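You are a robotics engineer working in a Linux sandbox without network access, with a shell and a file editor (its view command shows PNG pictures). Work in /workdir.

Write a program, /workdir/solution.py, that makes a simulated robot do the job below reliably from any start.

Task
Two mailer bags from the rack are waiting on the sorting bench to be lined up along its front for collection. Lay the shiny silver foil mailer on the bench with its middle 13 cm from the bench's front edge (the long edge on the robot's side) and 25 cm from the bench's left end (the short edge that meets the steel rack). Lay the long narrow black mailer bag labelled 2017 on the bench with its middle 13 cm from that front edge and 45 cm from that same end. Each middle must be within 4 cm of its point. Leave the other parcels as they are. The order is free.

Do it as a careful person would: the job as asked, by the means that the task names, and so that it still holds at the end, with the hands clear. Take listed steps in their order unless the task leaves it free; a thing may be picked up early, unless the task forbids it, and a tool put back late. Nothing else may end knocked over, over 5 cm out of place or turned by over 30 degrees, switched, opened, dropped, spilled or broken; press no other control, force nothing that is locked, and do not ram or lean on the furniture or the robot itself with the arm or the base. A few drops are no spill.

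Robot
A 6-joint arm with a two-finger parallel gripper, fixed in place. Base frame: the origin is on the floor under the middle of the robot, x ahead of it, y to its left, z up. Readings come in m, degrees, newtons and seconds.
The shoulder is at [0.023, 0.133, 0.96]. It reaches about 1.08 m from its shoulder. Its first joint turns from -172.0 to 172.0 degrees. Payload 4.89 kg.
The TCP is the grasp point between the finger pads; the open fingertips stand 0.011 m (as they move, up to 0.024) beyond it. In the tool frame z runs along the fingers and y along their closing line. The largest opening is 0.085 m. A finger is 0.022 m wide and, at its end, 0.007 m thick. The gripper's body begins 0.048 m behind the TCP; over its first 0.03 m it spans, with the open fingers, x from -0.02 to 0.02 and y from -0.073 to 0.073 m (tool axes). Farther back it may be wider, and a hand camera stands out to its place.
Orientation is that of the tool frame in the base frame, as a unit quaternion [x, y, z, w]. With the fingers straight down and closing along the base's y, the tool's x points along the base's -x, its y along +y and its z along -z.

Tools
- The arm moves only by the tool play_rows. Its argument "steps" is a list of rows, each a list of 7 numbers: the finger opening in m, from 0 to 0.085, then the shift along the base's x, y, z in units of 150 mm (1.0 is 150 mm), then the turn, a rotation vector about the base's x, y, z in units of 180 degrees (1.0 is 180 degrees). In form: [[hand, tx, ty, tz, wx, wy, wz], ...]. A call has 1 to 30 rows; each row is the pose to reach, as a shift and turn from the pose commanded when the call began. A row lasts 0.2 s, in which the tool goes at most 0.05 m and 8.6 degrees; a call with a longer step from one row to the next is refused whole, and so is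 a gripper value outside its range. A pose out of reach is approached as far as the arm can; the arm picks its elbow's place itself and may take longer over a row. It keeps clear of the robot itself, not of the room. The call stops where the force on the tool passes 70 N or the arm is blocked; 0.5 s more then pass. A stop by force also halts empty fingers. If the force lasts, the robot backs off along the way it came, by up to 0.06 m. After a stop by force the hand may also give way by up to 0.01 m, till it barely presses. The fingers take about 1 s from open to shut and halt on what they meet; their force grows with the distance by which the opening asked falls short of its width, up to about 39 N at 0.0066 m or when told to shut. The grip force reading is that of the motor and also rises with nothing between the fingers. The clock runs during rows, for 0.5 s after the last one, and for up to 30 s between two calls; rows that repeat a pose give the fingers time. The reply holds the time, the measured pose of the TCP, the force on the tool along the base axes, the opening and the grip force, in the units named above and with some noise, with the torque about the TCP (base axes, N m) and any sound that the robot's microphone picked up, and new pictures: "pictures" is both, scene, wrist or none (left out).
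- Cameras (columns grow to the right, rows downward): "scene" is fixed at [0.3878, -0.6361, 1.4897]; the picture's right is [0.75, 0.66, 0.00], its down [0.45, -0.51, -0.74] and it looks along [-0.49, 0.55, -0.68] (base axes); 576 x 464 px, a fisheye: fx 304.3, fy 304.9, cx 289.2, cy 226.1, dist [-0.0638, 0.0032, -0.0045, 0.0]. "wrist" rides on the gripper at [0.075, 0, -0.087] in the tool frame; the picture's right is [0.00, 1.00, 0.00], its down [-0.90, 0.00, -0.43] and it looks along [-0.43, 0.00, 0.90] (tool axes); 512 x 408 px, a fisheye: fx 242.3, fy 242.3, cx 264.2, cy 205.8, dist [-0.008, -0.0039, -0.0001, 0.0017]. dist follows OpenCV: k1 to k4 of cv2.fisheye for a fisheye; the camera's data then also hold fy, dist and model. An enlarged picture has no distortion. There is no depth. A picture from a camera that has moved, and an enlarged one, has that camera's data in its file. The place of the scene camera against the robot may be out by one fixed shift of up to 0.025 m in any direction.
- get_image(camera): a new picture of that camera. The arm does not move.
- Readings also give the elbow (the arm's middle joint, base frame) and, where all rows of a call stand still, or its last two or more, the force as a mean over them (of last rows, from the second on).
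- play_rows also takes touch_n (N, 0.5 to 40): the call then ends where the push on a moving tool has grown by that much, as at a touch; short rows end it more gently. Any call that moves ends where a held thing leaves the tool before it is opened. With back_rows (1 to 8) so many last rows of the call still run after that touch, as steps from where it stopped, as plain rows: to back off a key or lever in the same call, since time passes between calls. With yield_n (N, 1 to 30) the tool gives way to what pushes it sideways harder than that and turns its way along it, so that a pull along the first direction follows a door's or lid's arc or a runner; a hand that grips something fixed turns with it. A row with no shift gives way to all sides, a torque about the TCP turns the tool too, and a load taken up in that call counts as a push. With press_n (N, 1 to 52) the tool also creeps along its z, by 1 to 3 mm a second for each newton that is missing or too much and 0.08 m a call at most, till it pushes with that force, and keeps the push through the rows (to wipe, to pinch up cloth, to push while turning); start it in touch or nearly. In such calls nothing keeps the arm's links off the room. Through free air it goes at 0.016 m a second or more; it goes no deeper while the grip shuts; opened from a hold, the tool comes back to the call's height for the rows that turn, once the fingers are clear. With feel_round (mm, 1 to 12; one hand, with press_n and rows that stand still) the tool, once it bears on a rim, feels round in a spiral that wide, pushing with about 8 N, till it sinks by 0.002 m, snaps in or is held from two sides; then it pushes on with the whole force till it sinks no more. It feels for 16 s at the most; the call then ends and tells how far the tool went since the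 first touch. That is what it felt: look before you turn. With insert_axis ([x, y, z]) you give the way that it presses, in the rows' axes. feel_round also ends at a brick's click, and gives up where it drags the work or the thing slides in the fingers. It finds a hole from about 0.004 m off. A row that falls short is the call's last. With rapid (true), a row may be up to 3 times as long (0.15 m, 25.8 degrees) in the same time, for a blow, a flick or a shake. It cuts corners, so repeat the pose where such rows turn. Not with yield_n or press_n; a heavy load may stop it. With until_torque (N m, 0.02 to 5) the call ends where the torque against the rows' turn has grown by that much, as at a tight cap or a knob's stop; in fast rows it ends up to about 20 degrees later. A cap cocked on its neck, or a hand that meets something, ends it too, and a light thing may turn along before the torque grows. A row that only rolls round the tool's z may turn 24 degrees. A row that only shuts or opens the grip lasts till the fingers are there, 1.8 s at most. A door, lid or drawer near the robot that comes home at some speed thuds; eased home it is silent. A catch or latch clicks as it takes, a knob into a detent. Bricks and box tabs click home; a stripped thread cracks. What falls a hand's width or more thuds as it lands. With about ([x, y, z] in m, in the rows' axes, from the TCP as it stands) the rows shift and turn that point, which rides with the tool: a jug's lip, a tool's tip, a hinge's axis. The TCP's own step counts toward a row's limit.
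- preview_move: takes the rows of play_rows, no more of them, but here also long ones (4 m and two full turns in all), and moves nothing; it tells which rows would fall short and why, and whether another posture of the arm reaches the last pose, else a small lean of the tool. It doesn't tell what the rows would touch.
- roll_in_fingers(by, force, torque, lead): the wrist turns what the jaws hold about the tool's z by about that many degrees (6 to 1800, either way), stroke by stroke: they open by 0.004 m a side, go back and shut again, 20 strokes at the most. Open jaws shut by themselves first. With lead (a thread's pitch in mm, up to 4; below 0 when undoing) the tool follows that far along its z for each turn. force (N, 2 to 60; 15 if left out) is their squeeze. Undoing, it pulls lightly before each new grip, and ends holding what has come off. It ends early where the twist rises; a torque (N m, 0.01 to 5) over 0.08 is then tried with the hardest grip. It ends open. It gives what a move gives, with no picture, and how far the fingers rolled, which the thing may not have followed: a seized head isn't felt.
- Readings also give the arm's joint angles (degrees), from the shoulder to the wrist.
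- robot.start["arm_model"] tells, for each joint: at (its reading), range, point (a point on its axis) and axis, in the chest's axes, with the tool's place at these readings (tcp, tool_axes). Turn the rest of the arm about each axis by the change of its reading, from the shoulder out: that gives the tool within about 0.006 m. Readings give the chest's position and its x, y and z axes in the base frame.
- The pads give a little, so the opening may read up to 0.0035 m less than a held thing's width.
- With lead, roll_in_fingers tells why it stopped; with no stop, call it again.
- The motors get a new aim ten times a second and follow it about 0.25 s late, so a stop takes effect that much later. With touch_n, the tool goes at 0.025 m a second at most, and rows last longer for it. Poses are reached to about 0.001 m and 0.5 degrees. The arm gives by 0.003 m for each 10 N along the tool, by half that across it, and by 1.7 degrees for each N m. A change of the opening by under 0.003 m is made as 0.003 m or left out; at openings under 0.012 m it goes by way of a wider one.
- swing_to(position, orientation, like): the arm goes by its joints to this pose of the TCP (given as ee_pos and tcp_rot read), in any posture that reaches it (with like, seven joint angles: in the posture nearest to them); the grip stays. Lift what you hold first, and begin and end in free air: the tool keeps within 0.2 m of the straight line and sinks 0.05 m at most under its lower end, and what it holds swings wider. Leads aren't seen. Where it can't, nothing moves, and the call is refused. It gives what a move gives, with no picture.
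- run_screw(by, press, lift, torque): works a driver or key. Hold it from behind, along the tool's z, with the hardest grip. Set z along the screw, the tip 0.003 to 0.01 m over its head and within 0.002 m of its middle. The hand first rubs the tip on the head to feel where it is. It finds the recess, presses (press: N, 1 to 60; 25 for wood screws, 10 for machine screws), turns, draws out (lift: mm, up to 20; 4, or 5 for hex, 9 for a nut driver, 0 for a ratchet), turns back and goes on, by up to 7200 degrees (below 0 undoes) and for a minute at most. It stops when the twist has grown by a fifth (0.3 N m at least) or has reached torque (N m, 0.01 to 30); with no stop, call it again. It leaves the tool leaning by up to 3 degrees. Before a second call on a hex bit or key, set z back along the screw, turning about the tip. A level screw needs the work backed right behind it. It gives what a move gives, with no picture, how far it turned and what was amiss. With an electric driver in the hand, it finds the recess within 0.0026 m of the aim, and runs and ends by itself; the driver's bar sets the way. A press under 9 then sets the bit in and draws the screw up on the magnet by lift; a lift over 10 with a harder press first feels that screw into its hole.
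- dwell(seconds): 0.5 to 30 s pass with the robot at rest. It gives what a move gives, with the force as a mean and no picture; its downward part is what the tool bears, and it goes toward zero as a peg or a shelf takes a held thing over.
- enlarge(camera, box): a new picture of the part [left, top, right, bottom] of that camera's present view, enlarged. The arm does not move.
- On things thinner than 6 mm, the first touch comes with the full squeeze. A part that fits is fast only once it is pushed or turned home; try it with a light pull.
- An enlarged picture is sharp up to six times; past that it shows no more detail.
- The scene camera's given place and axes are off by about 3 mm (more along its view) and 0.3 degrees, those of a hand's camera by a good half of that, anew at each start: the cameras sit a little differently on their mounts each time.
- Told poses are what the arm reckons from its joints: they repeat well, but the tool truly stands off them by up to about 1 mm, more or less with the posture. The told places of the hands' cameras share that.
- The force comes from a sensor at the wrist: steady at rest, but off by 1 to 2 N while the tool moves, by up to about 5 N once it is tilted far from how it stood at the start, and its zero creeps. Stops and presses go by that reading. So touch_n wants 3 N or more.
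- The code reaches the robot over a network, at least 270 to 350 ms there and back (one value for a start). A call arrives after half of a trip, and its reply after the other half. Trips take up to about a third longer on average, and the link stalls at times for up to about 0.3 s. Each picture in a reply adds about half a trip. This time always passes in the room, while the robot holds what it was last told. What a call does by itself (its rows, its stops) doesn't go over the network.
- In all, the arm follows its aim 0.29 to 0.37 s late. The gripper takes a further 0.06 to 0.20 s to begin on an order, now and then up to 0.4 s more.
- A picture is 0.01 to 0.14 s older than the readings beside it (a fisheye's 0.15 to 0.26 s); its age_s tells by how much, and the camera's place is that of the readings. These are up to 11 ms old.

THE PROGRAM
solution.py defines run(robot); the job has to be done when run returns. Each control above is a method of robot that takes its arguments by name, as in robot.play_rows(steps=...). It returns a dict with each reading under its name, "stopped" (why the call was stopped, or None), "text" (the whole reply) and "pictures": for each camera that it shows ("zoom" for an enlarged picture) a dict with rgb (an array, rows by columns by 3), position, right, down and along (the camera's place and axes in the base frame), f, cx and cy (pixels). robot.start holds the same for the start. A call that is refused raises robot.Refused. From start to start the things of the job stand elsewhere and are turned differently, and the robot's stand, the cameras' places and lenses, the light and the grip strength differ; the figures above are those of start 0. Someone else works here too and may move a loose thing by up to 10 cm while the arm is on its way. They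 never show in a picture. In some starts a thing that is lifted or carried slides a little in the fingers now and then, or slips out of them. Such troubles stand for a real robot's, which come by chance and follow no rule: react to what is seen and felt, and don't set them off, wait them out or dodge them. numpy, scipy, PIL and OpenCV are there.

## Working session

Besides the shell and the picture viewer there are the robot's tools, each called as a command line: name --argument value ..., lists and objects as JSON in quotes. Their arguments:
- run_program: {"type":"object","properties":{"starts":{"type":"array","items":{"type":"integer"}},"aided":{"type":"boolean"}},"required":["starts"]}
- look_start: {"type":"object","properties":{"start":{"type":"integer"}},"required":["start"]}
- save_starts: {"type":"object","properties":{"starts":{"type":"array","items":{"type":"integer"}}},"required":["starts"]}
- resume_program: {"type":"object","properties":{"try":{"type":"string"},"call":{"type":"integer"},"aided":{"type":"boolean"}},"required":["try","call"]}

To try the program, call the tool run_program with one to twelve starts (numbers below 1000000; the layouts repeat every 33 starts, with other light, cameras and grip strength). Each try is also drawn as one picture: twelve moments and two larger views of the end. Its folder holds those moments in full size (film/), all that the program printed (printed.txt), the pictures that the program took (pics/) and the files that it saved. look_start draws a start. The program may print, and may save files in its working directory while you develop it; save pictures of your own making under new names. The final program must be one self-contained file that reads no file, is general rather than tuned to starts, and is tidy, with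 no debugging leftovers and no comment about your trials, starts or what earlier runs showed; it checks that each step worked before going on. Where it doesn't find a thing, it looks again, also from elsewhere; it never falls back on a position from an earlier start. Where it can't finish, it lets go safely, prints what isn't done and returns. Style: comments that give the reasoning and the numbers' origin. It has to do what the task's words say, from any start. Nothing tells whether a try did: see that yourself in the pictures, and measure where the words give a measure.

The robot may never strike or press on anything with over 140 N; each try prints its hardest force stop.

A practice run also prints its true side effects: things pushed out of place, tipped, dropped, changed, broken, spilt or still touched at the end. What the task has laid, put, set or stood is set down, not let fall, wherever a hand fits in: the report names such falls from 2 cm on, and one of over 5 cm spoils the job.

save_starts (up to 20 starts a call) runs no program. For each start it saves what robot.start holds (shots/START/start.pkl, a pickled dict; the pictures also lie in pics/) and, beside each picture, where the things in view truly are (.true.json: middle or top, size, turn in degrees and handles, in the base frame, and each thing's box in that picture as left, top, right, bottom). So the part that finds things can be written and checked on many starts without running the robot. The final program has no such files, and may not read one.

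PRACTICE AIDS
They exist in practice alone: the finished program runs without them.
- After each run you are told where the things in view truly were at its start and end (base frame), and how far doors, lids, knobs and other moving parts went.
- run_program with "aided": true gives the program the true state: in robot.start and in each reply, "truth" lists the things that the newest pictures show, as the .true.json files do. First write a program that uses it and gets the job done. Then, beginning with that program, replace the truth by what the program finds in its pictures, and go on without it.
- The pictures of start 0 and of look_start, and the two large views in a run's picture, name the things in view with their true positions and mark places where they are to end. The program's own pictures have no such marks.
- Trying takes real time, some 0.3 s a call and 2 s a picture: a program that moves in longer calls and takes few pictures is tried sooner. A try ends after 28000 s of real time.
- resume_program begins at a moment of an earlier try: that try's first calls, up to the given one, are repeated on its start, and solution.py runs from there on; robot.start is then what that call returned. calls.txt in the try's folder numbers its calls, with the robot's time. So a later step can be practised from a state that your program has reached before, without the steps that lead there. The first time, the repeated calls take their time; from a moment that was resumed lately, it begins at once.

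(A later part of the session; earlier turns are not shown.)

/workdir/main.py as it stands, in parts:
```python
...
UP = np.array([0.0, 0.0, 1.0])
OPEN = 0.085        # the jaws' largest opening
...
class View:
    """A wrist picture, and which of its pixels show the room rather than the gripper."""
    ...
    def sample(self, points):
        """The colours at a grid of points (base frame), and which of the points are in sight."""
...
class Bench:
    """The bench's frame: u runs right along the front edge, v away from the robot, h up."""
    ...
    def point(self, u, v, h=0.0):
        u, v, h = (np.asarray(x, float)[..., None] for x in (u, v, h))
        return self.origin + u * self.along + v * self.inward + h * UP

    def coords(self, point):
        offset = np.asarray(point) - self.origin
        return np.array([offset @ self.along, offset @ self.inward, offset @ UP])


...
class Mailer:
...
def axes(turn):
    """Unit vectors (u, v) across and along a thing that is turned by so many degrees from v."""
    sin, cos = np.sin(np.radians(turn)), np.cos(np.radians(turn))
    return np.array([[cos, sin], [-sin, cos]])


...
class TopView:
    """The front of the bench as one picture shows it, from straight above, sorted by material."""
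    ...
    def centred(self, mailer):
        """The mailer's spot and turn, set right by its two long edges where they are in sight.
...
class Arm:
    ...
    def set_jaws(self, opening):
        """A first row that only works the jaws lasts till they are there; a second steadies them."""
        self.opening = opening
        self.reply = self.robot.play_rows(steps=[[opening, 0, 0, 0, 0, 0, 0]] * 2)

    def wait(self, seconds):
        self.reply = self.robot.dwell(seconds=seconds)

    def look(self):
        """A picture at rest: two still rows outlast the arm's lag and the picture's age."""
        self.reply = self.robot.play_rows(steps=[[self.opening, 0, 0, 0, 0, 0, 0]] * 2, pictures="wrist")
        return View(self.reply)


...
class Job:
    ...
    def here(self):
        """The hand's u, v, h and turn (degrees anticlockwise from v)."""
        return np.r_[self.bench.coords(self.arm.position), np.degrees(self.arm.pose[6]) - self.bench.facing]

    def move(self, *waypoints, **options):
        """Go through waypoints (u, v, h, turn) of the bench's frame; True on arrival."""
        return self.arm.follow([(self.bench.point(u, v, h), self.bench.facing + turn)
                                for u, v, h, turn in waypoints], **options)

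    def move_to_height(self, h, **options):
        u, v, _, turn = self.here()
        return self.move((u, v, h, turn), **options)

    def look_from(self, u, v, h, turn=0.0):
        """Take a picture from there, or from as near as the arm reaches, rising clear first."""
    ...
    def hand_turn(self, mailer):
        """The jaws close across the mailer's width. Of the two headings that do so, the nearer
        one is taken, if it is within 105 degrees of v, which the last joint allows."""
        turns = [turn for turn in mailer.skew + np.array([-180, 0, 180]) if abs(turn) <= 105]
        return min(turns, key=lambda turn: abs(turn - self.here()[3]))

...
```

```bash
cd /workdir && cat > c1.py <<'E'
import pickle,glob,numpy as np,main as M
def load():
    out=[]
    for f in sorted(glob.glob('runs/03[01]_start*/rec.pkl'),key=lambda f:int(f.split('start')[1].split('/')[0])):
        o,i,rec=pickle.load(open(f,'rb')); out.append((int(f.split('start')[1].split('/')[0]),M.Bench(o,i),rec))
    return out
if __name__=='__main__':
    D=load(); s,b,rec=D[0]
    for t in rec[0][4]['truth']: print(t)
E
python c1.py
```

```text
{'name': 'foil mailer', 'centre': [0.915, 0.354, 0.799], 'size': [0.2, 0.12, 0.037], 'yaw': 133.0, 'tilt': 0, 'foot_top_z': [0.78, 0.817]}
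{'name': 'sorting bench front', 'top': [0.894, 0.329, 0.78], 'size': [1.64, 0.23], 'yaw': -45.0}
{'name': 'mailer bag', 'centre': [0.756, 0.469, 0.805], 'size': [0.235, 0.117, 0.05], 'yaw': 45.0, 'tilt': 0, 'foot_top_z': [0.78, 0.83]}
{'name': 'parcel box', 'centre': [1.078, 0.477, 0.815], 'size': [0.13, 0.16, 0.07], 'yaw': -39.0, 'tilt': 0, 'foot_top_z': [0.78, 0.85]}
{'name': 'parcel box', 'centre': [1.184, 0.385, 0.81], 'size': [0.09, 0.12, 0.06], 'yaw': -49.0, 'tilt': 0, 'foot_top_z': [0.78, 0.84]}
{'name': 'mailer bag', 'centre': [0.863, 0.737, 0.807], 'size': [0.174, 0.23, 0.053], 'yaw': -45.0, 'tilt': 0, 'foot_top_z': [0.78, 0.833]}
{'name': 'flat kitchen scale tare button', 'centre': [1.279, 0.523, 0.799], 'handles': [[1.279, 0.523, 0.801]], 'moves': 'slides', 'axis': [0.0, 0.0, -1.0], 'now': -0.0, 'shut_open': [0.0, 0.002]}
```

```bash
cd /workdir && cat > c2.py <<'E'
import numpy as np,main as M
from c1 import load
def truth(b,r,shiny,spot):
    c=[t for t in r['truth'] if t['name']==('foil mailer' if shiny else 'mailer bag')]
    if not c: return None
    t=min(c,key=lambda t:np.linalg.norm(b.coords(t['centre'])[:2]-spot))
    return b.coords(t['centre'])[:2],t['yaw']-b.facing,t
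def mk(shiny,spot,turn):
    m=M.Mailer('m',.19,.113,True,(0,0)) if shiny else M.Mailer('m',.228,.108,False,(0,0)); m.spot=spot.copy(); m.turn=turn; return m
if __name__=='__main__':
  E={}
  for s,b,rec in load():
    line=[]
    for tag,sh,spot,turn,r in rec:
        m=mk(sh,spot,turn); top=M.TopView(M.View(r),b); p,t=top.centred(m)
        T=truth(b,r,sh,spot)
        if T is None: line.append('none'); continue
        c,yaw,tt=T; e=M.axes(yaw)@(p-c); same=np.allclose(p,spot)
        line.append(f"{'F' if sh else 'B'}{tag[:4]} {e[0]*1000:+5.1f}{'*' if same else ' '}{(t-yaw+90)%180-90:+4.1f}")
        if np.linalg.norm(spot-c)<.02 and not same: E.setdefault((sh,tag),[]).append(e[0]*1000)
        if tag=='hover': line[-1]=f'y{yaw%360:3.0f} '+line[-1]
    print(s,' | '.join(line))
  for k,v in E.items(): print(k,len(v),np.mean(v).round(1),np.std(v).round(1),np.abs(v).max().round(1))
E
python c2.py
```

```text
0 y 88 Fhove  +3.9 -1.9 | Fh120  +3.9*-1.9 | Fh75  +1.9 -6.3 | y360 Bhove  +1.2*+0.1 | Bh120  +1.2*+0.1 | Bh75  +1.2*+0.1
1 y102 Fhove  +0.2 -1.6 | Fh120  -0.3 -1.6 | Fh75 +20.4 +7.8 | y  0 Bhove  -0.9 +0.6 | Bh120  -1.4 +0.6 | Bh75  -0.3 -0.6
2 y343 Fhove  +0.3 -2.3 | Fh120  -0.2 -2.3 | Fh75  -1.1 -3.0 | y  0 Bhove  -2.0 +0.2 | Bh120  -2.5 +0.2 | Bh75  -3.2 -0.1
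3 y135 Fhove  +2.3 -1.6 | Fh120  +2.8 -1.6 | Fh75  +3.1 -2.3 | y  0 Bhove  -2.1 +0.7 | Bh120  -1.1 +0.7 | Bh75  -2.6 +0.7
4 y 98 Fhove  +1.8 -3.7 | Fh120  +4.0 -7.5 | Fh75  +4.7 -9.2 | y  0 Bhove  -2.5 +0.6 | Bh120  -3.0 +0.6 | Bh75  -2.1 -0.0
5 y280 Fhove  +3.6 -2.1 | Fh120  +3.1 -2.1 | Fh75  +3.1 -2.1 | y360 Bhove  +0.6*+0.1 | Bh120  +0.1 +0.1 | Bh75 +50.9*+1.1
6 y 97 Fhove  +0.7 -1.3 | Fh120  +1.2 -1.3 | Fh75  +1.2 -1.3 | y360 Bhove  +0.7 +1.0 | Bh120  -0.8 +1.0 | Bh75  +0.7 -0.1
7 y360 Fhove  +0.8 -2.0 | Fh120  +1.4 -2.5 | Fh75  +0.3 -3.0 | y 95 Bhove  -4.9 +0.3 | Bh120  -7.4 +0.3 | Bh75  -6.9 +0.3
8 y  0 Fhove  +4.2*-2.1 | Fh120  +4.2 -4.5 | Fh75  +4.5 -1.7 | y359 Bhove  +0.7*+0.9 | Bh120  +0.2 +0.9 | Bh75  +0.6 +0.5
9 y  0 Fhove  +3.4 -2.1 | Fh120  +2.9 -2.1 | Fh75 -52.9*-1.1 | y 98 Bhove  -5.6 +0.5 | Bh120  -7.1 +0.5 | Bh75  -6.5 -0.8
10 y174 Fhove  +1.6 -2.3 | Fh120  +1.4 -2.0 | Fh75  +1.7 -1.9 | y  5 Bhove  -2.9 +0.5 | Bh120  -2.1 +0.1 | Bh75  -2.2 -0.0
11 y360 Fhove  -1.0 -2.8 | Fh120  -2.5 -4.7 | Fh75  -2.2 -4.5 | y 93 Bhove  -3.8 +1.2 | Bh120  -4.3 +0.7 | Bh75  -4.9 +0.8
12 y348 Fhove  +0.0 -1.9 | Fh120  -0.5 -1.9 | Fh75  -1.5 -1.9 | y360 Bhove  -2.5 +0.2 | Bh120  -3.0 +0.2 | Bh75  -3.5 +0.2
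13 y 85 Fhove  +2.9 -1.7 | Fh120  +4.1 -2.1 | Fh75  -6.6 -9.4 | y  0 Bhove  -0.0 +0.6 | Bh120  -0.5 +0.6 | Bh75  -0.3 -0.3
14 y 76 Fhove  +4.4 -0.7 | Fh120  +4.1 -2.1 | Fh75  +5.3 -3.6 | y360 Bhove  -2.9 +1.2 | Bh120  -1.3 +0.4 | Bh75  -1.9 +0.1
15 y346 Fhove  +2.9 -1.2 | Fh120  +2.4 -0.6 | Fh75  +2.4 -1.2 | y360 Bhove  +0.5*+0.0 | Bh120  +0.5*+0.0 | Bh75  -1.0 +0.0
16 y  3 Fhove  +2.3*-2.8 | Fh120  +0.8 -5.2 | Fh75  +3.3 -2.8 | y360 Bhove  -2.1 +0.9 | Bh120  -1.6 +0.4 | Bh75  -1.6 +0.2
17 y267 Fhove  -0.3 -2.2 | Fh120  -0.3*-2.2 | Fh75 -29.2*-2.2 | y  0 Bhove  -2.9 +0.8 | Bh120  -3.9 +0.8 | Bh75  -2.2 -0.1
18 y  7 Fhove  -0.0 -2.5 | Fh120  +0.5 -2.5 | Fh75  -0.0*-2.5 | y  0 Bhove  -2.5 +0.4 | Bh120  -3.0 +0.4 | Bh75 -53.6*-0.6
19 y 88 Fhove  +3.5 -2.2 | Fh120  +3.5*-2.2 | Fh75  +2.5 -4.2 | y  0 Bhove  +0.1*-0.2 | Bh120  -1.4 -0.2 | Bh75  -0.9 -0.2
20 y107 Fhove  +4.3 -2.3 | Fh120  +3.8 -2.3 | Fh75 +62.2*-2.3 | y360 Bhove  -3.6 +0.7 | Bh120  -3.1 +0.7 | Bh75  -3.8 +0.4
21 y360 Fhove  -3.3 -1.6 | Fh120  -2.2 -2.0 | Fh75  -7.0 -0.0 | y 45 Bhove  -3.5 +1.2 | Bh120  -3.5*+1.2 | Bh75  -3.6 +0.6
22 y 79 Fhove  +4.4 -3.7 | Fh120  +4.6 -4.6 | Fh75 +57.1*-3.7 | y  0 Bhove  -2.8 +0.7 | Bh120  -2.8*+0.7 | Bh75  -2.3 +0.7
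23 y258 Fhove  +0.5 -3.1 | Fh120  +1.0 -3.8 | Fh75  -0.9 -2.1 | y360 Bhove  -0.2 +0.7 | Bh120  -0.2 +0.1 | Bh75  +0.5 +0.2
(True, 'hover') 22 1.7 2.0 4.4
(True, 'h75') 18 0.8 3.4 7.0
(True, 'h120') 21 1.8 2.1 4.6
(False, 'hover') 19 -2.5 1.5 5.6
(False, 'h120') 20 -2.4 2.1 7.4
(False, 'h75') 21 -2.3 2.1 6.9
```

```bash
cd /workdir && cat exp8.py; echo ------; diff exp8.py exp9.py; for d in runs/02[2-9]_*; do [ -f $d/res.txt ] && { echo "== $d"; cat $d/res.txt; }; done | cut -c1-170 | head -230
```

```text
def tiplen(op): return 0.024 - 0.013 * (op / .085) ** 2
def sweep(j, op1, tip1, n):
    """close to op1 in n rows, the fingertips going linearly to height tip1"""
    a = j.arm; op0 = a.opening; h0 = j.here()[2]; tip0 = h0 - tiplen(op0); rows = []
    for k in range(1, n + 1):
        op = op0 + (op1 - op0) * k / n
        rows.append([op, 0, 0, float((tip0 + (tip1 - tip0) * k / n + tiplen(op) - h0) / .15), 0, 0, 0])
    a.opening = op1
    a.reply = a.robot.play_rows(steps=rows + [rows[-1]] * 3)
def down(j, spot, turn, h): j.move((*spot, h, turn), step=0.005, touch_n=12)
def V0(j, spot, turn): down(j, spot, turn, .026); j.arm.set_jaws(.018)
def V1(j, spot, turn): down(j, spot, turn, .026); sweep(j, .012, .016, 10)
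def V2(j, spot, turn): down(j, spot, turn, .026); sweep(j, .015, .010, 10)
def V3(j, spot, turn): down(j, spot, turn, .033); j.arm.set_jaws(.013)
VARS = dict(V0=V0, V1=V1, V2=V2, V3=V3)
OFFSETS = (.010, -.010)
def truth(j, near):
    T = [j.bench.coords(t['centre']) for t in j.arm.reply['truth'] if 'centre' in t and 'mailer' in t['name']]
    return min(T, key=lambda c: np.linalg.norm(c[:2] - near))
def run(robot):
    rng = np.random.default_rng(int(abs(robot.start['ee_pos'][0]) * 1e6) + SEED)
    j = Job(robot); j.measure_bench(); j.search(0.7)
    F = open('res.txt', 'w')
    for m in (j.black, j.foil):
        for name in rng.permutation(list(VARS)):
            for _ in range(3):
                aim = m.spot
                top = TopView(j.look_from(*aim, HOVER, j.hand_turn(m)), j.bench); j.sight(top, m)
                if np.linalg.norm(m.spot - aim) < .03: break
            m.spot, m.turn = top.centred(m); turn = j.hand_turn(m)
            j.move((*m.spot, LAST_LOOK, turn), step=.025); j.arm.look()
            c = truth(j, m.spot); err = axes(turn) @ (m.spot - c[:2])
            if np.linalg.norm(err) > .03: m.spot = c[:2]; continue
            off = rng.choice(OFFSETS); spot = c[:2] + np.array([off, rng.uniform(-.012, .012)]) @ axes(turn)
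            j.move((*spot, LAST_LOOK - .005, turn))
            VARS[name](j, spot, turn); r0 = j.arm.reply; h0 = j.here()[2]
            j.move((*spot, h0 + .035, turn), step=.012); r1 = j.arm.reply
            j.move((*spot, h0 + .06, turn), (*spot, h0 + .03, turn), (*spot, h0 + .06, turn), step=.016); j.arm.wait(5); j.arm.look(); r2 = j.arm.reply
            hang = truth(j, spot)[2] - j.here()[2]
            j.move((*spot, h0 + .009, turn), step=.005, touch_n=8); j.arm.set_jaws(OPEN)
            j.move((*spot, .075, turn), step=.01); j.arm.look(); z = truth(j, spot)[2]; waited = 0
            zz = z
            while zz > .03 and waited < 120:
                j.move((*spot, .055, turn), step=.01); j.arm.wait(30); waited += 30
                j.move((*spot, .075, turn), step=.01); j.arm.look(); zz = truth(j, spot)[2]
            print(m.name[0], name, f"off {off*1000:.0f} err {err[0]*1000:.1f} h0 {h0*1000:.0f} Fz {r0['wrist_force'][2]} op {r0['opening']*1000:.1f} gf {r0['grasp_force']} {r1['grasp_force']} {r2['grasp_force']} hang {hang*1000:.0f} z {z*1000:.0f}", 'SNAG' if z > .03 else 'ok', waited, file=F, flush=True)
            if zz > .03: return
            m.spot = truth(j, spot)[:2]
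------
12,17c12,21
< def V0(j, spot, turn): down(j, spot, turn, .026); j.arm.set_jaws(.018)
< def V1(j, spot, turn): down(j, spot, turn, .026); sweep(j, .012, .016, 10)
< def V2(j, spot, turn): down(j, spot, turn, .026); sweep(j, .015, .010, 10)
< def V3(j, spot, turn): down(j, spot, turn, .033); j.arm.set_jaws(.013)
< VARS = dict(V0=V0, V1=V1, V2=V2, V3=V3)
< OFFSETS = (.010, -.010)
---
> PROF = []
> def steps(j, spot, turn, limit):
>     j.arm.wait(.5); r = j.arm.reply; f0 = r['mean force'][2]
>     down(j, spot, turn, .026); PROF.clear()
>     for op in (.085, .072, .060, .050, .041, .033, .027, .022, .018):
>         j.arm.set_jaws(op); r = j.arm.reply
>         PROF.append(f"{r['grasp_force']:.1f}/{r['mean force'][2] - f0:.0f}")
>         if r['grasp_force'] > limit: break
> VARS = dict(A=lambda *a: steps(*a, 99), B=lambda *a: steps(*a, 3.5), C=lambda *a: steps(*a, 3.5), D=lambda *a: steps(*a, 99))
> OFFSETS = (.013, -.013)
47c51
<             print(m.name[0], name, f"off {off*1000:.0f} err {err[0]*1000:.1f} h0 {h0*1000:.0f} Fz {r0['wrist_force'][2]} op {r0['opening']*1000:.1f} gf {r0['grasp_force']} {r1['grasp_force']} {r2['grasp_force']} hang {hang*1000:.0f} z {z*1000:.0f}", 'SNAG' if z > .03 else 'ok', waited, file=F, flush=True)
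---
>             print(m.name[0], name, f"off {off*1000:.0f} err {err[0]*1000:.1f} h0 {h0*1000:.0f} Fz {r0['wrist_force'][2]} op {r0['opening']*1000:.1f} gf {r0['grasp_force']} {r1['grasp_force']} {r2['grasp_force']} hang {hang*1000:.0f} z {z*1000:.0f}", 'SNAG' if z > .03 else 'ok', waited, *PROF, file=F, flush=True)
== runs/028_start10
b V1 off 10 err -2.0 h0 39 Fz 3.6 op 15.1 gf 3.1 4.2 5.0 hang -29 z 17 ok 0
b V0 off 10 err 3.7 h0 30 Fz 7.0 op 19.5 gf 6.0 5.0 5.1 hang -20 z 17 ok 0
b V2 off 10 err 2.1 h0 34 Fz 0.7 op 14.5 gf 7.3 4.7 5.9 hang -23 z 17 ok 0
b V3 off 10 err -1.2 h0 34 Fz 3.3 op 14.5 gf 6.7 6.6 6.0 hang -21 z 17 ok 0
s V3 off -10 err -6.3 h0 35 Fz 5.2 op 14.5 gf 8.7 2.6 2.7 hang -26 z 16 ok 0
s V0 off -10 err -0.3 h0 30 Fz 8.5 op 19.5 gf 4.9 3.3 3.0 hang -20 z 16 ok 0
s V1 off -10 err -1.8 h0 40 Fz 0.4 op 10.7 gf 6.4 2.9 1.4 hang -35 z 16 ok 0
s V2 off 10 err -1.9 h0 34 Fz 0.2 op 15.5 gf 5.4 3.1 3.4 hang -25 z 16 ok 0
== runs/028_start12
b V1 off -10 err -3.5 h0 39 Fz 4.4 op 15.6 gf 18.1 16.5 8.3 hang -25 z 57 SNAG 30
b V2 off 10 err 1.7 h0 34 Fz 1.7 op 16.5 gf 8.3 7.5 7.4 hang -24 z 16 ok 0
b V0 off -10 err 0.0 h0 28 Fz 3.7 op 19.5 gf 7.0 6.0 5.6 hang -20 z 16 ok 0
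b V3 off -10 err 1.4 h0 33 Fz 1.0 op 14.4 gf 8.1 7.7 6.8 hang -26 z 16 ok 0
s V3 off 10 err -0.5 h0 35 Fz 4.3 op 13.2 gf 5.2 0.4 0.0 hang -55 z 14 ok 0
s V1 off 10 err 0.1 h0 40 Fz 0.3 op 13.2 gf 6.7 4.5 4.6 hang -25 z 15 ok 0
s V2 off -10 err 1.1 h0 35 Fz 2.2 op 16.8 gf 7.1 5.2 4.6 hang -20 z 16 ok 0
s V0 off -10 err 1.3 h0 29 Fz 4.1 op 20.1 gf 7.6 5.9 6.0 hang -16 z 15 ok 0
== runs/028_start15
b V0 off 10 err 0.6 h0 30 Fz 8.7 op 19.8 gf 8.7 4.8 4.4 hang -23 z 17 ok 0
b V1 off 10 err 0.2 h0 39 Fz -0.7 op 13.1 gf 7.3 3.5 3.4 hang -30 z 17 ok 0
b V2 off -10 err 4.7 h0 34 Fz 1.8 op 16.3 gf 7.4 4.4 4.6 hang -24 z 17 ok 0
b V3 off -10 err 4.8 h0 33 Fz 2.5 op 14.7 gf 7.3 6.8 1.9 hang -28 z 17 ok 0
s V0 off 10 err 2.7 h0 30 Fz 6.9 op 19.5 gf 7.1 2.1 5.4 hang -20 z 16 ok 0
s V3 off -10 err 3.1 h0 35 Fz 4.2 op 13.4 gf 2.3 1.5 1.7 hang -22 z 16 ok 0
s V1 off 10 err 3.4 h0 40 Fz 0.0 op 13.1 gf 4.6 4.7 4.4 hang -26 z 16 ok 0
s V2 off -10 err 3.0 h0 35 Fz 3.1 op 17.3 gf 7.8 5.6 4.1 hang -21 z 17 ok 0
== runs/028_start18
b V0 off 10 err -3.7 h0 30 Fz 8.5 op 20.3 gf 7.8 5.1 4.1 hang -24 z 16 ok 0
b V2 off 10 err -1.6 h0 34 Fz 2.6 op 16.0 gf 4.9 4.6 4.8 hang -27 z 16 ok 0
b V1 off 10 err -5.4 h0 39 Fz 1.5 op 13.7 gf 5.3 2.7 2.8 hang -29 z 16 ok 0
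s V1 off -10 err -4.1 h0 39 Fz 6.7 op 18.7 gf 19.1 15.1 13.5 hang -26 z 65 SNAG 120
== runs/028_start19
b V2 off -10 err -1.3 h0 34 Fz 8.1 op 17.9 gf 15.1 12.9 8.3 hang -25 z 65 SNAG 120
== runs/028_start2
b V0 off -10 err -3.5 h0 31 Fz 9.0 op 21.2 gf 11.7 8.5 6.3 hang -23 z 13 ok 0
b V1 off -10 err -0.4 h0 39 Fz 0.7 op 13.9 gf 6.5 6.5 4.8 hang -29 z 14 ok 0
b V2 off 10 err -1.7 h0 35 Fz 0.7 op 17.7 gf 7.4 6.7 6.5 hang -28 z 14 ok 0
s V1 off 10 err 0.1 h0 39 Fz 1.6 op 13.6 gf 4.1 3.1 2.3 hang -33 z 12 ok 0
s V0 off 10 err 2.5 h0 29 Fz 4.3 op 20.3 gf 6.3 4.8 3.9 hang -21 z 12 ok 0
s V3 off 10 err 1.4 h0 34 Fz 3.6 op 13.9 gf 2.8 2.4 2.0 hang -28 z 12 ok 0
s V2 off 10 err 1.2 h0 35 Fz 1.9 op 13.6 gf 3.3 2.3 1.7 hang -27 z 12 ok 0
== runs/028_start20
b V2 off 10 err -3.7 h0 33 Fz 3.4 op 16.0 gf 6.6 5.8 5.1 hang -26 z 13 ok 0
b V1 off -10 err 1.9 h0 40 Fz 1.3 op 12.9 gf 5.3 5.4 4.5 hang -30 z 14 ok 0
b V3 off -10 err 0.9 h0 34 Fz 3.1 op 14.3 gf 5.5 5.3 3.3 hang -26 z 13 ok 0
b V0 off -10 err -0.2 h0 26 Fz 2.6 op 19.0 gf 5.5 6.2 5.4 hang -24 z 13 ok 0
s V2 off -10 err -3.9 h0 33 Fz 2.7 op 16.3 gf 6.2 5.8 6.1 hang -23 z 12 ok 0
s V0 off -10 err -5.6 h0 28 Fz 4.6 op 17.7 gf 5.7 3.2 2.7 hang -26 z 12 ok 0
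s V1 off 10 err -4.0 h0 39 Fz 1.5 op 11.6 gf 3.6 1.6 0.0 hang -87 z 11 ok 0
s V3 off 10 err -4.4 h0 34 Fz 4.1 op 13.6 gf 6.1 4.3 4.2 hang -22 z 13 ok 0
== runs/028_start21
b V3 off 10 err -2.6 h0 36 Fz 4.4 op 15.2 gf 6.0 4.4 3.2 hang -34 z 16 ok 0
b V2 off 10 err -3.9 h0 35 Fz 3.7 op 16.7 gf 5.2 2.3 2.3 hang -28 z 16 ok 0
b V0 off 10 err -6.5 h0 29 Fz 6.6 op 20.9 gf 6.2 4.9 4.7 hang -21 z 16 ok 0
b V1 off -10 err -3.7 h0 40 Fz -1.0 op 14.3 gf 7.2 7.4 6.4 hang -27 z 16 ok 0
s V3 off 10 err -1.4 h0 35 Fz 3.4 op 14.7 gf 6.5 5.1 1.6 hang -27 z 15 ok 0
s V1 off -10 err 0.3 h0 41 Fz 2.6 op 12.8 gf 3.3 2.2 2.5 hang -25 z 16 ok 0
s V2 off -10 err 0.2 h0 35 Fz 2.9 op 16.5 gf 5.2 3.7 3.0 hang -21 z 16 ok 0
s V0 off -10 err -0.4 h0 30 Fz 7.7 op 19.1 gf 4.8 3.3 3.5 hang -16 z 16 ok 0
== runs/028_start5
b V1 off -10 err -1.2 h0 38 Fz 3.6 op 14.4 gf 11.7 10.6 10.3 hang -23 z 62 SNAG 90
b V0 off 10 err 0.5 h0 27 Fz 3.1 op 19.9 gf 8.1 7.3 6.3 hang -18 z 15 ok 0
b V3 off -10 err 2.2 h0 33 Fz 2.1 op 14.8 gf 7.1 8.1 7.8 hang -24 z 15 ok 0
b V2 off -10 err 2.6 h0 34 Fz 1.0 op 15.6 gf 5.9 5.5 5.9 hang -22 z 16 ok 0
s V0 off -10 err 4.5 h0 30 Fz 7.3 op 18.7 gf 5.6 4.5 3.9 hang -22 z 14 ok 0
s V2 off 10 err 4.0 h0 35 Fz 3.4 op 16.4 gf 5.8 5.2 2.4 hang -27 z 14 ok 0
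s V1 off 10 err 2.4 h0 40 Fz 1.7 op 12.5 gf 3.7 3.7 3.2 hang -27 z 15 ok 0
s V3 off -10 err 2.8 h0 34 Fz 4.5 op 13.7 gf 4.2 3.1 3.2 hang -25 z 15 ok 0
== runs/028_start6
b V0 off -10 err 0.3 h0 33 Fz 13.5 op 22.8 gf 15.8 7.9 9.2 hang -22 z 60 SNAG 60
b V1 off -10 err 0.0 h0 40 Fz 0.6 op 13.6 gf 6.7 6.5 7.2 hang -25 z 20 ok 0
b V3 off 10 err 5.1 h0 34 Fz 2.4 op 15.1 gf 9.4 8.3 8.3 hang -22 z 21 ok 0
b V2 off -10 err 5.9 h0 34 Fz 3.3 op 16.3 gf 7.1 7.7 8.5 hang -22 z 20 ok 0
s V3 off 10 err -0.2 h0 39 Fz 11.4 op 16.3 gf 14.9 8.6 9.2 hang -26 z 71 SNAG 120
== runs/028_start8
b V3 off -10 err 1.6 h0 37 Fz 8.1 op 16.1 gf 18.0 12.9 14.2 hang -25 z 62 SNAG 120
== runs/028_start9
b V1 off -10 err 6.2 h0 39 Fz 0.8 op 11.6 gf 5.5 5.8 6.6 hang -26 z 14 ok 0
b V3 off -10 err 0.6 h0 34 Fz 3.1 op 13.9 gf 5.7 4.8 1.9 hang -36 z 15 ok 0
b V2 off -10 err 2.5 h0 34 Fz 2.7 op 15.9 gf 4.7 4.1 3.9 hang -28 z 14 ok 0
b V0 off 10 err 3.4 h0 28 Fz 3.8 op 19.1 gf 6.8 5.5 5.4 hang -20 z 14 ok 0
s V0 off 10 err 3.8 h0 28 Fz 5.4 op 19.1 gf 5.0 5.1 3.9 hang -20 z 13 ok 0
s V3 off -10 err 5.0 h0 35 Fz 2.8 op 13.6 gf 4.0 3.9 3.1 hang -24 z 13 ok 0
s V2 off -10 err 3.1 h0 34 Fz 2.3 op 14.5 gf 5.6 5.4 4.6 hang -21 z 13 ok 0
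s V1 off -10 err 0.9 h0 40 Fz 1.2 op 10.4 gf 4.5 3.8 2.7 hang -26 z 14 ok 0
== runs/029_start10
b C off 13 err -2.3 h0 29 Fz 5.6 op 50.4 gf 4.3 1.1 0.0 hang -49 z 18 ok 0 1.6/5 2.0/5 3.3/6 4.3/5
b B off -13 err -1.8 h0 29 Fz 4.9 op 50.8 gf 4.4 1.9 1.2 hang -31 z 18 ok 0 1.2/3 2.9/4 3.0/5 4.4/5
b A off -13 err -0.0 h0 30 Fz 8.2 op 17.6 gf 7.0 5.5 5.0 hang -24 z 18 ok 0 1.0/1 1.5/1 3.4/4 3.8/5 5.1/6 6.4/7 3.3/9 3.5/9 7.0/8
s A off -13 err -1.0 h0 30 Fz 7.2 op 18.5 gf 5.1 3.5 3.6 hang -22 z 17 ok 0 1.1/5 2.8/4 1.8/5 3.0/5 3.7/6 4.7/6 5.1/7 3.1/8 5.1/7
s B off -13 err 0.7 h0 30 Fz 5.2 op 41.6 gf 3.6 2.1 2.2 hang -20 z 16 ok 0 0.4/1 1.4/2 2.0/3 3.1/4 3.6/5
s C off -13 err 0.4 h0 28 Fz 5.1 op 41.2 gf 3.8 3.1 2.5 hang -18 z 15 ok 0 0.2/1 0.6/2 2.0/3 3.2/4 3.8/5
s D off 13 err 1.2 h0 31 Fz 10.2 op 18.5 gf 3.4 2.4 2.4 hang -23 z 17 ok 0 0.9/3 1.8/4 3.4/5 3.3/5 4.7/7 5.5/8 5.3/9 3.6/10 3.4/11
== runs/029_start12
b B off -13 err -5.1 h0 28 Fz 4.4 op 61.2 gf 3.7 2.2 0.8 hang -29 z 16 ok 0 1.2/3 2.1/3 3.7/4
b C off 13 err -4.5 h0 29 Fz 5.9 op 41.1 gf 4.0 1.7 1.6 hang -30 z 16 ok 0 1.7/4 2.1/5 2.6/4 3.5/5 4.0/6
b D off -13 err -6.4 h0 30 Fz 7.6 op 19.2 gf 6.9 4.8 1.5 hang -32 z 16 ok 0 1.1/3 1.9/4 3.0/5 4.9/6 5.6/6 2.5/7 5.8/7 4.8/9 6.9/8
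s C off -13 err 0.3 h0 29 Fz 5.5 op 50.4 gf 5.2 2.7 2.3 hang -18 z 61 SNAG 120 1.8/3 2.5/4 3.5/5 5.2/6
== runs/029_start15
b B off -13 err -1.0 h0 29 Fz 6.6 op 59.5 gf 5.0 2.6 1.1 hang -26 z 47 SNAG 120 0.7/4 3.4/5 5.0/6
== runs/029_start18
b B off -13 err -2.0 h0 29 Fz 6.2 op 61.9 gf 5.1 2.4 0.8 hang -21 z 17 ok 0 0.1/5 2.3/5 5.1/6
b A off -13 err -1.1 h0 30 Fz 7.8 op 20.9 gf 7.5 5.7 5.1 hang -26 z 17 ok 0 0.1/2 2.2/3 3.0/5 4.3/6 6.3/7 6.7/8 5.3/8 7.0/7 7.5/7
b D off -13 err 0.1 h0 29 Fz 6.5 op 20.0 gf 7.3 5.1 5.1 hang -23 z 17 ok 0 0.0/1 0.6/2 1.4/3 2.4/4 3.6/5 2.0/6 4.7/6 6.2/6 7.3/6
s B off 13 err -1.8 h0 28 Fz 5.2 op 52.0 gf 4.1 1.5 0.8 hang -20 z 14 ok 0 0.8/3 2.5/4 1.9/4 4.1/5
s A off -13 err -1.8 h0 30 Fz 8.2 op 19.6 gf 5.9 4.0 3.3 hang -23 z 15 ok 0 0.0/3 2.4/4 1.1/4 3.1/5 4.4/6 4.7/7 2.5/8 4.3/8 5.9/8
s C off -13 err -0.7 h0 29 Fz 6.3 op 32.4 gf 4.0 2.5 2.1 hang -22 z 15 ok 0 1.0/2 1.6/2 1.4/3 2.9/4 3.0/5 4.0/6
s D off -13 err -8.0 h0 29 Fz 6.1 op 19.6 gf 6.5 5.3 4.5 hang -20 z 16 ok 0 0.1/1 0.3/1 1.6/2 3.1/3 4.5/4 4.1/5 5.6/6 5.6/6 6.5/6
== runs/029_start19
b D off -13 err -1.6 h0 30 Fz 7.6 op 20.5 gf 10.0 7.7 8.4 hang -16 z 71 SNAG 120 0.1/1 2.8/2 3.8/3 4.9/4 7.2/6 7.4/7 7.1/7 4.9/7 10.0/7
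== runs/029_start2
b D off -13 err -4.7 h0 31 Fz 9.3 op 23.5 gf 14.2 11.0 10.7 hang -22 z 67 SNAG 120 1.1/5 4.0/7 5.1/8 5.2/10 8.6/10 9.6/10 12.1/11 12.6/11 14.2/10
== runs/029_start20
b C off 13 err -4.1 h0 29 Fz 4.9 op 51.3 gf 4.0 2.1 0.6 hang -34 z 12 ok 0 0.5/4 2.2/4 3.1/4 4.0/5
b D off 13 err -2.0 h0 29 Fz 4.4 op 19.0 gf 5.9 5.0 4.1 hang -23 z 12 ok 0 0.0/1 1.5/2 1.8/3 3.3/4 4.0/4 5.2/4 3.5/5 4.8/4 5.9/4
b A off -13 err -1.9 h0 28 Fz 5.3 op 19.7 gf 8.1 6.0 5.9 hang -22 z 12 ok 0 0.0/0 0.1/1 2.1/1 3.4/2 4.1/3 4.7/4 5.2/4 6.7/5 8.1/5
b B off -13 err 1.0 h0 27 Fz 3.0 op 39.4 gf 3.7 2.3 2.2 hang -24 z 12 ok 0 0.1/-0 0.8/0 0.9/1 1.6/2 3.7/2
s D off -13 err -4.2 h0 28 Fz 5.5 op 18.4 gf 3.5 2.4 2.2 hang -23 z 11 ok 0 1.2/3 1.9/3 2.7/4 3.8/4 3.0/5 4.3/4 4.4/4 2.7/4 3.5/5
s A off -13 err -3.0 h0 28 Fz 5.0 op 18.4 gf 3.7 3.2 3.2 hang -21 z 11 ok 0 0.1/0 0.6/1 1.2/2 2.3/2 2.9/3 4.0/3 5.2/4 5.4/4 3.7/4
s C off 13 err -3.5 h0 28 Fz 4.1 op 40.1 gf 3.6 1.3 1.6 hang -30 z 10 ok 0 0.0/1 0.7/1 2.2/2 2.7/2 3.6/3
s B off 13 err -3.3 h0 27 Fz 4.2 op 42.2 gf 4.2 2.6 2.1 hang -20 z 10 ok 0 0.1/-0 0.5/-0 2.2/1 2.5/2 4.2/3
== runs/029_start21
b A off 13 err -3.7 h0 30 Fz 8.9 op 20.5 gf 7.4 4.7 4.5 hang -22 z 17 ok 0 1.3/4 2.4/6 3.1/7 3.1/7 4.2/7 5.4/8 6.1/8 6.4/9 7.4/9
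b B off 13 err -1.2 h0 29 Fz 7.0 op 42.0 gf 4.6 0.9 0.0 hang -72 z 17 ok 0 0.6/3 2.0/4 2.4/4 3.5/5 4.6/6
b D off -13 err -0.6 h0 31 Fz 8.3 op 20.5 gf 7.6 5.6 4.6 hang -27 z 17 ok 0 1.0/3 2.6/5 4.1/6 4.3/6 5.6/7 6.4/8 5.9/8 6.3/8 7.6/8
b C off 13 err -1.5 h0 29 Fz 5.8 op 42.5 gf 4.9 2.8 2.6 hang -22 z 17 ok 0 0.3/2 1.0/2 2.9/3 3.2/4 4.9/5
s A off -13 err -0.3 h0 32 Fz 11.3 op 22.9 gf 10.8 5.3 5.6 hang -21 z 59 SNAG 120 0.1/2 1.7/3 2.3/5 5.2/7 7.6/8 10.1/8 15.2/9 13.5/10 10.8/11
s C off -13 err -3.1 h0 29 Fz 5.0 op 43.1 gf 4.1 0.9 1.0 hang -29 z 15 ok 0 0.5/2 1.5/3 2.4/3 2.5/4 4.1/5
s B off -13 err -2.0 h0 29 Fz 6.2 op 32.8 gf 4.7 3.2 3.3 hang -20 z 15 ok 0 0.4/1 0.8/2 1.6/3 3.2/4 1.1/5 4.7/6
s D off 13 err -2.5 h0 30 Fz 7.5 op 20.0 gf 6.9 5.4 5.1 hang -23 z 15 ok 0 0.1/2 1.3/2 2.5/3 3.3/5 4.3/5 5.8/6 2.7/7 6.1/7 6.9/7
== runs/029_start5
b D off -13 err 0.1 h0 31 Fz 10.1 op 20.3 gf 9.9 8.4 10.1 hang -19 z 61 SNAG 30 0.7/5 3.0/6 4.5/6 5.0/7 7.3/7 8.3/8 12.9/10 7.9/9 9.9/10
b C off 13 err 3.1 h0 29 Fz 7.2 op 50.7 gf 4.1 1.8 1.2 hang -25 z 18 ok 0 0.6/3 2.4/3 3.4/5 4.1/6
b B off -13 err 1.6 h0 29 Fz 6.1 op 41.3 gf 4.6 1.0 0.1 hang -71 z 18 ok 0 1.0/2 1.7/3 2.7/4 3.1/5 4.6/5
b A off 13 err 5.4 h0 29 Fz 8.4 op 18.7 gf 3.5 3.0 3.4 hang -23 z 18 ok 0 1.1/3 1.9/4 3.0/4 3.8/5 4.4/6 1.1/6 4.3/7 5.2/6 3.5/7
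s B off -13 err 1.3 h0 28 Fz 5.0 op 58.9 gf 3.8 0.6 0.1 hang -71 z 13 ok 0 0.8/4 2.2/4 3.8/5
s D off 13 err -2.1 h0 29 Fz 6.0 op 17.5 gf 3.7 3.1 3.6 hang -19 z 15 ok 0 0.3/2 1.9/3 2.5/4 3.4/4 4.6/5 5.3/5 2.5/5 4.5/5 3.7/6
s C off -13 err 3.6 h0 28 Fz 4.3 op 41.3 gf 5.0 2.5 2.5 hang -21 z 14 ok 0 0.3/1 0.8/2 2.7/3 3.5/4 5.0/4
s A off -13 err 3.2 h0 31 Fz 7.2 op 18.3 gf 5.0 4.7 4.1 hang -24 z 14 ok 0 0.7/1 1.1/2 2.5/3 3.1/5 5.0/5 5.4/6 3.7/7 6.9/7 5.0/8
== runs/029_start6
b A off 13 err 0.5 h0 31 Fz 10.8 op 19.6 gf 7.6 4.3 4.5 hang -22 z 20 ok 0 2.4/4 2.0/5 3.1/6 4.0/6 4.8/7 6.2/9 5.5/9 5.3/9 7.6/10
b B off -13 err 2.7 h0 27 Fz 3.5 op 59.2 gf 4.0 1.9 1.6 hang -22 z 20 ok 0 0.3/2 1.7/2 4.0/3
b C off 13 err 4.0 h0 31 Fz 8.1 op 41.7 gf 4.6 1.8 0.8 hang -28 z 20 ok 0 0.5/4 2.3/5 2.4/5 3.2/6 4.6/8
s A off -13 err -0.7 h0 32 Fz 11.3 op 19.6 gf 8.4 4.3 3.9 hang -21 z 18 ok 0 1.2/5 2.5/6 3.2/6 4.0/7 5.0/9 5.4/10 6.5/11 5.3/11 8.4/11
s C off -13 err 0.2 h0 29 Fz 5.5 op 50.0 gf 3.6 0.8 0.3 hang -24 z 18 ok 0 0.1/1 0.8/2 2.0/3 3.6/5
s D off 13 err 1.2 h0 32 Fz 12.7 op 19.6 gf 7.8 5.5 3.6 hang -21 z 18 ok 0 0.5/2 2.0/3 5.0/5 5.9/7 6.2/9 7.3/10 5.0/11 6.2/11 7.8/12
s B off -13 err 0.1 h0 29 Fz 4.7 op 50.8 gf 3.7 2.1 1.5 hang -18 z 18 ok 0 0.2/1 0.6/1 2.3/3 3.7/5
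== runs/029_start8
b A off -13 err -0.4 h0 30 Fz 10.3 op 20.4 gf 10.6 8.5 7.8 hang -21 z 59 SNAG 120 0.7/5 3.1/6 4.9/6 5.5/7 7.0/8 7.2/9 3.4/9 6.3/10 10.6/10
== runs/029_start9
b B off -13 err 6.1 h0 28 Fz 5.1 op 40.0 gf 3.6 1.8 0.1 hang -75 z 13 ok 0 0.7/3 1.8/3 2.8/4 3.3/5 3.6/5
b D off -13 err 5.5 h0 28 Fz 4.9 op 18.3 gf 6.1 5.2 5.9 hang -25 z 13 ok 0 0.5/3 2.0/4 2.9/4 3.6/4 5.0/5 5.3/5 6.0/5 3.9/5 6.1/4
b C off 13 err 2.2 h0 27 Fz 2.3 op 49.3 gf 3.7 1.7 1.7 hang -30 z 13 ok 0 0.1/-0 0.5/0 1.8/1 3.7/2
b A off -13 err 1.6 h0 29 Fz 5.1 op 18.3 gf 3.8 2.8 1.3 hang -31 z 13 ok 0 0.1/2 1.8/3 1.5/3 1.9/4 3.3/4 4.5/4 4.3/4 3.1/4 3.8/5
s D off 13 err 3.1 h0 28 Fz 4.1 op 16.8 gf 3.4 2.6 2.4 hang -21 z 12 ok 0 0.2/2 2.4/3 2.5/3 2.8/4 3.8/4 3.6/4 4.6/4 5.4/4 3.4/5
s A off 13 err 2.8 h0 27 Fz 3.6 op 18.3 gf 5.3 3.2 2.8 hang -21 z 12 ok 0 0.4/1 0.8/2 1.3/2 2.3/3 2.9/3 3.5/3 4.9/3 4.3/3 5.3/4
s B off -13 err 2.2 h0 28 Fz 3.9 op 41.2 gf 3.9 0.7 1.2 hang -34 z 11 ok 0 0.4/1 1.3/2 2.6/3 3.3/3 3.9/3
s C off 13 err 3.8 h0 27 Fz 3.8 op 39.7 gf 3.7 2.0 1.7 hang -22 z 11 ok 0 0.3/1 0.1/1 1.8/2 2.8/3 3.7/3
```

```bash
cd /workdir && cat > c3.py <<'E'
import numpy as np,main as M,cv2,sys
from PIL import Image
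from c1 import load
from c2 import truth
tiles={True:[],False:[]}
for s,b,rec in load():
    for tag,sh,spot,turn,r in rec:
        if tag!='hover': continue
        c,yaw,tt=truth(b,r,sh,spot); V=M.View(r)
        x,y=np.meshgrid(np.arange(-.085,.085,.001),np.arange(.14,-.14,-.001))
        uv=c+np.dstack([x,y])@M.axes(yaw)
        rgb,seen=V.sample(b.point(uv[...,0],uv[...,1],.02)); im=np.clip(rgb,0,255).astype(np.uint8).copy()
        cv2.line(im,(85,0),(85,15),(255,0,0),1); cv2.line(im,(85,265),(85,280),(255,0,0),1)
        cv2.putText(im,f'{s} y{yaw%360:.0f}',(2,12),0,.4,(255,0,0)); tiles[sh].append(im)
for k,n in((True,'f'),(False,'b')):
    T=tiles[k]; Image.fromarray(np.vstack([np.hstack(T[i:i+8]) for i in range(0,24,8)])).save(f'pics/bags_{n}.png')
E
python c3.py
```

```text
(no output)
```

View /workdir/pics/bags_f.png

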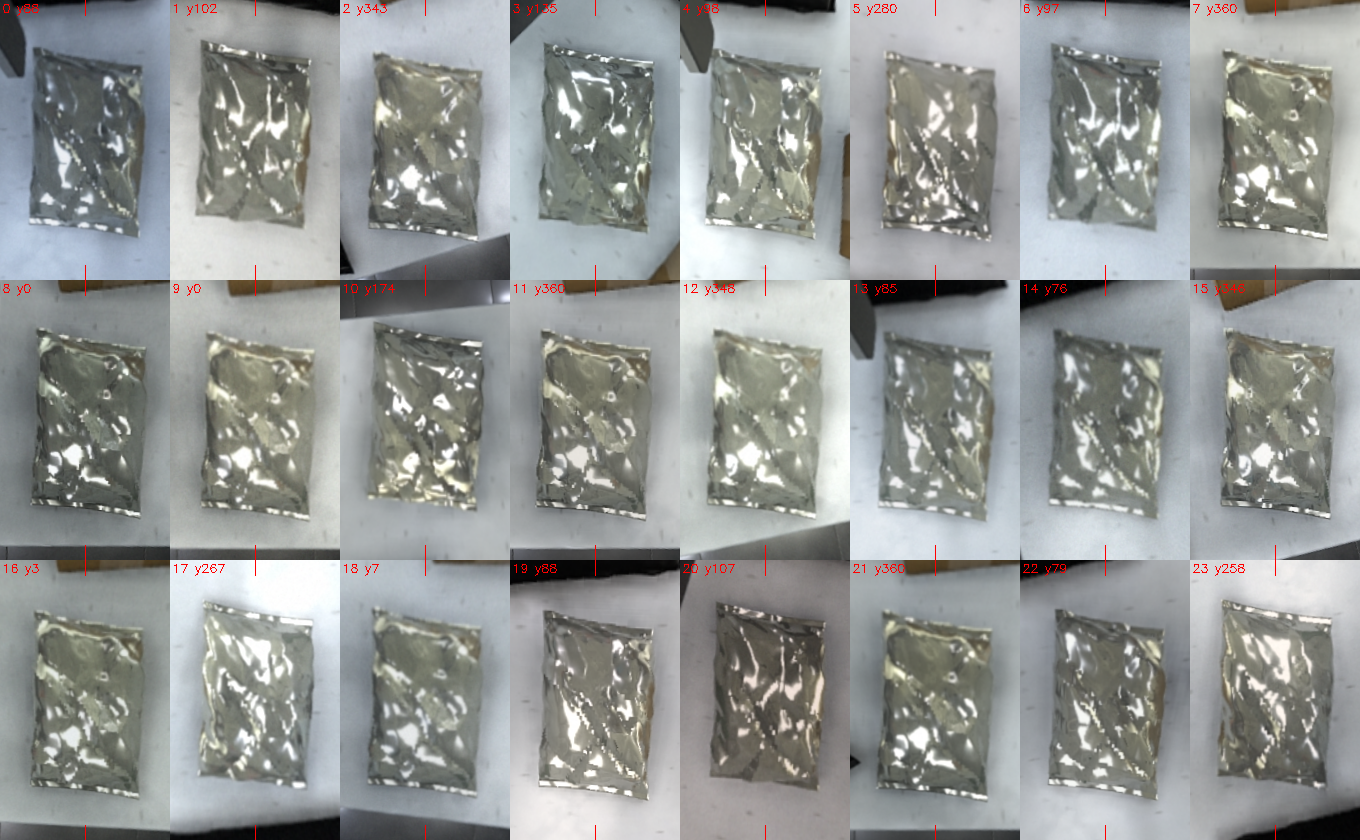

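View /workdir/pics/bags_b.png

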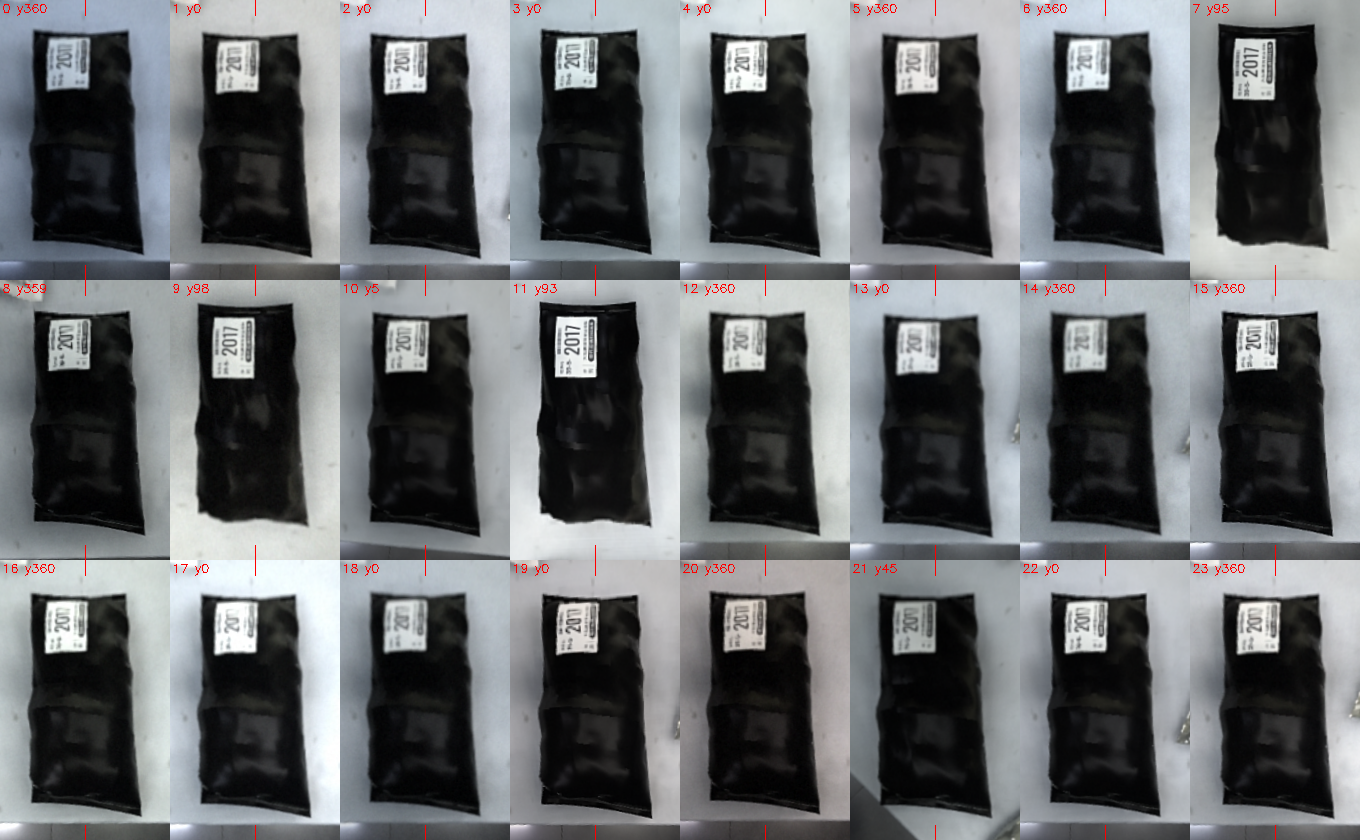

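```bash
cd /workdir && cat > exp11_head.py <<'E'

def things(j, shiny):
    T = [t for t in j.arm.reply['truth'] if 'centre' in t and (t['name'] == 'foil mailer' if shiny else t['name'] == 'mailer bag' and max(t['size'][:2]) > .2 and min(t['size'][:2]) < .135)]
    return T
def tru(j, shiny, near):
    T = things(j, shiny)
    if near is not None and not shiny:
        T = [t for t in j.arm.reply['truth'] if t['name'] == 'mailer bag']
    if not T: return None
    t = min(T, key=lambda t: np.linalg.norm(j.bench.coords(t['centre'])[:2] - (near if near is not None else (0.65, .13))))
    return j.bench.coords(t['centre']), t['yaw'] - j.bench.facing, t
def down(j, spot, turn, h=.026, n=12): j.move((*spot, h, turn), step=0.005, touch_n=n)
def up(j, spot, turn, h=.06): j.move((*spot, h, turn), step=0.012)
def run(robot):
    seed = int(np.asarray(robot.start['pictures']['wrist']['rgb'], np.int64).sum())
    rng = np.random.default_rng(seed + SEED)
    j = Job(robot)
    b = [t for t in robot.start['truth'] if t['name'] == 'sorting bench front'][0]
    a = np.radians(b['yaw']); U = np.array([np.cos(a), np.sin(a), 0]); V = np.cross(UP, U)
    j.bench = Bench(np.array(b['top']) - .85 * U - .13 * V, V)
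    j.look_from(.7, .1, .3)
    where = {sh: tru(j, sh, None) for sh in (True, False)}
    F = open('res.txt', 'w')
    for m in rng.permutation([j.black, j.foil]):
        if where[m.shiny] is None: continue
        c, yaw, t = where[m.shiny]
        name, off, along = CASES[rng.integers(len(CASES))]
        for _ in range(4):
            m.turn = yaw; turn = j.hand_turn(m); spot = c[:2] + np.array([off, along]) @ axes(yaw)
            if j.here()[2] > .15 or np.linalg.norm(j.here()[:2] - spot) > .02:
                j.move_to_height(max(.15, j.here()[2])); j.move((*spot, .15, turn))
            j.move((*spot, .07, turn), step=.025); j.arm.look()
            c2, yaw, t = tru(j, m.shiny, c[:2])
            moved = np.linalg.norm((c2 - c)[:2]) > .002; c = c2
            if not moved: break
        notes = VARS[name](j, spot, turn, c, yaw); r0 = j.arm.reply; h0 = j.here()[2]; spot = j.here()[:2]; turn = j.here()[3]
        j.move((*spot, h0 + .035, turn), step=.012); j.arm.wait(3); j.arm.look(); r1 = j.arm.reply
        hang = tru(j, m.shiny, spot)[0][2] - j.here()[2]
        j.move((*spot, h0 + .009, turn), step=.005, touch_n=8); j.arm.set_jaws(OPEN)
        j.move((*spot, .08, turn), step=.01); j.arm.look(); c3, _, t3 = tru(j, m.shiny, spot); z = c3[2]
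        print(m.name[0], name, f"off {off*1000:.0f} al {along*1000:.0f} yaw {yaw%360:.0f} h0 {h0*1000:.0f} Fz {r0['wrist_force'][2]} op {r0['opening']*1000:.1f} gf {r0['grasp_force']} {r1['grasp_force']} hang {hang*1000:.0f} z {z*1000:.0f}", 'SNAG' if z > .033 else 'ok', notes or '', file=F, flush=True)
        if z > .033: return
E
cat > exp11.py <<'E'
SEED = 0
def V0(j, spot, turn, c, yaw): down(j, spot, turn); j.arm.set_jaws(.018)
def PRESS(j, spot, turn, c, yaw):
    up(j, spot, turn, .08); j.arm.set_jaws(.0); down(j, spot, turn, .04, 6); h = j.here()[2]; up(j, spot, turn, .08); j.arm.set_jaws(OPEN); V0(j, spot, turn, c, yaw); return f'{h*1000:.0f}'
def TWICE(j, spot, turn, c, yaw):
    down(j, spot, turn); up(j, spot, turn); V0(j, spot, turn, c, yaw)
def STAGED(j, spot, turn, c, yaw):
    for h, op in ((.034, .07), (.030, .055)):
        down(j, spot, turn, h); j.arm.set_jaws(op); j.arm.set_jaws(OPEN); up(j, spot, turn, .05)
    V0(j, spot, turn, c, yaw)
VARS = dict(V0=V0, PRESS=PRESS, TWICE=TWICE, STAGED=STAGED)
CASES = [('PRESS', -.01, 0), ('TWICE', -.01, 0), ('STAGED', -.01, 0), ('V0', -.01, .035), ('V0', -.01, -.035)]
E
cat main.py exp11.py exp11_head.py > solution.py; python -c "import solution"
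```

```text
(no output)
```

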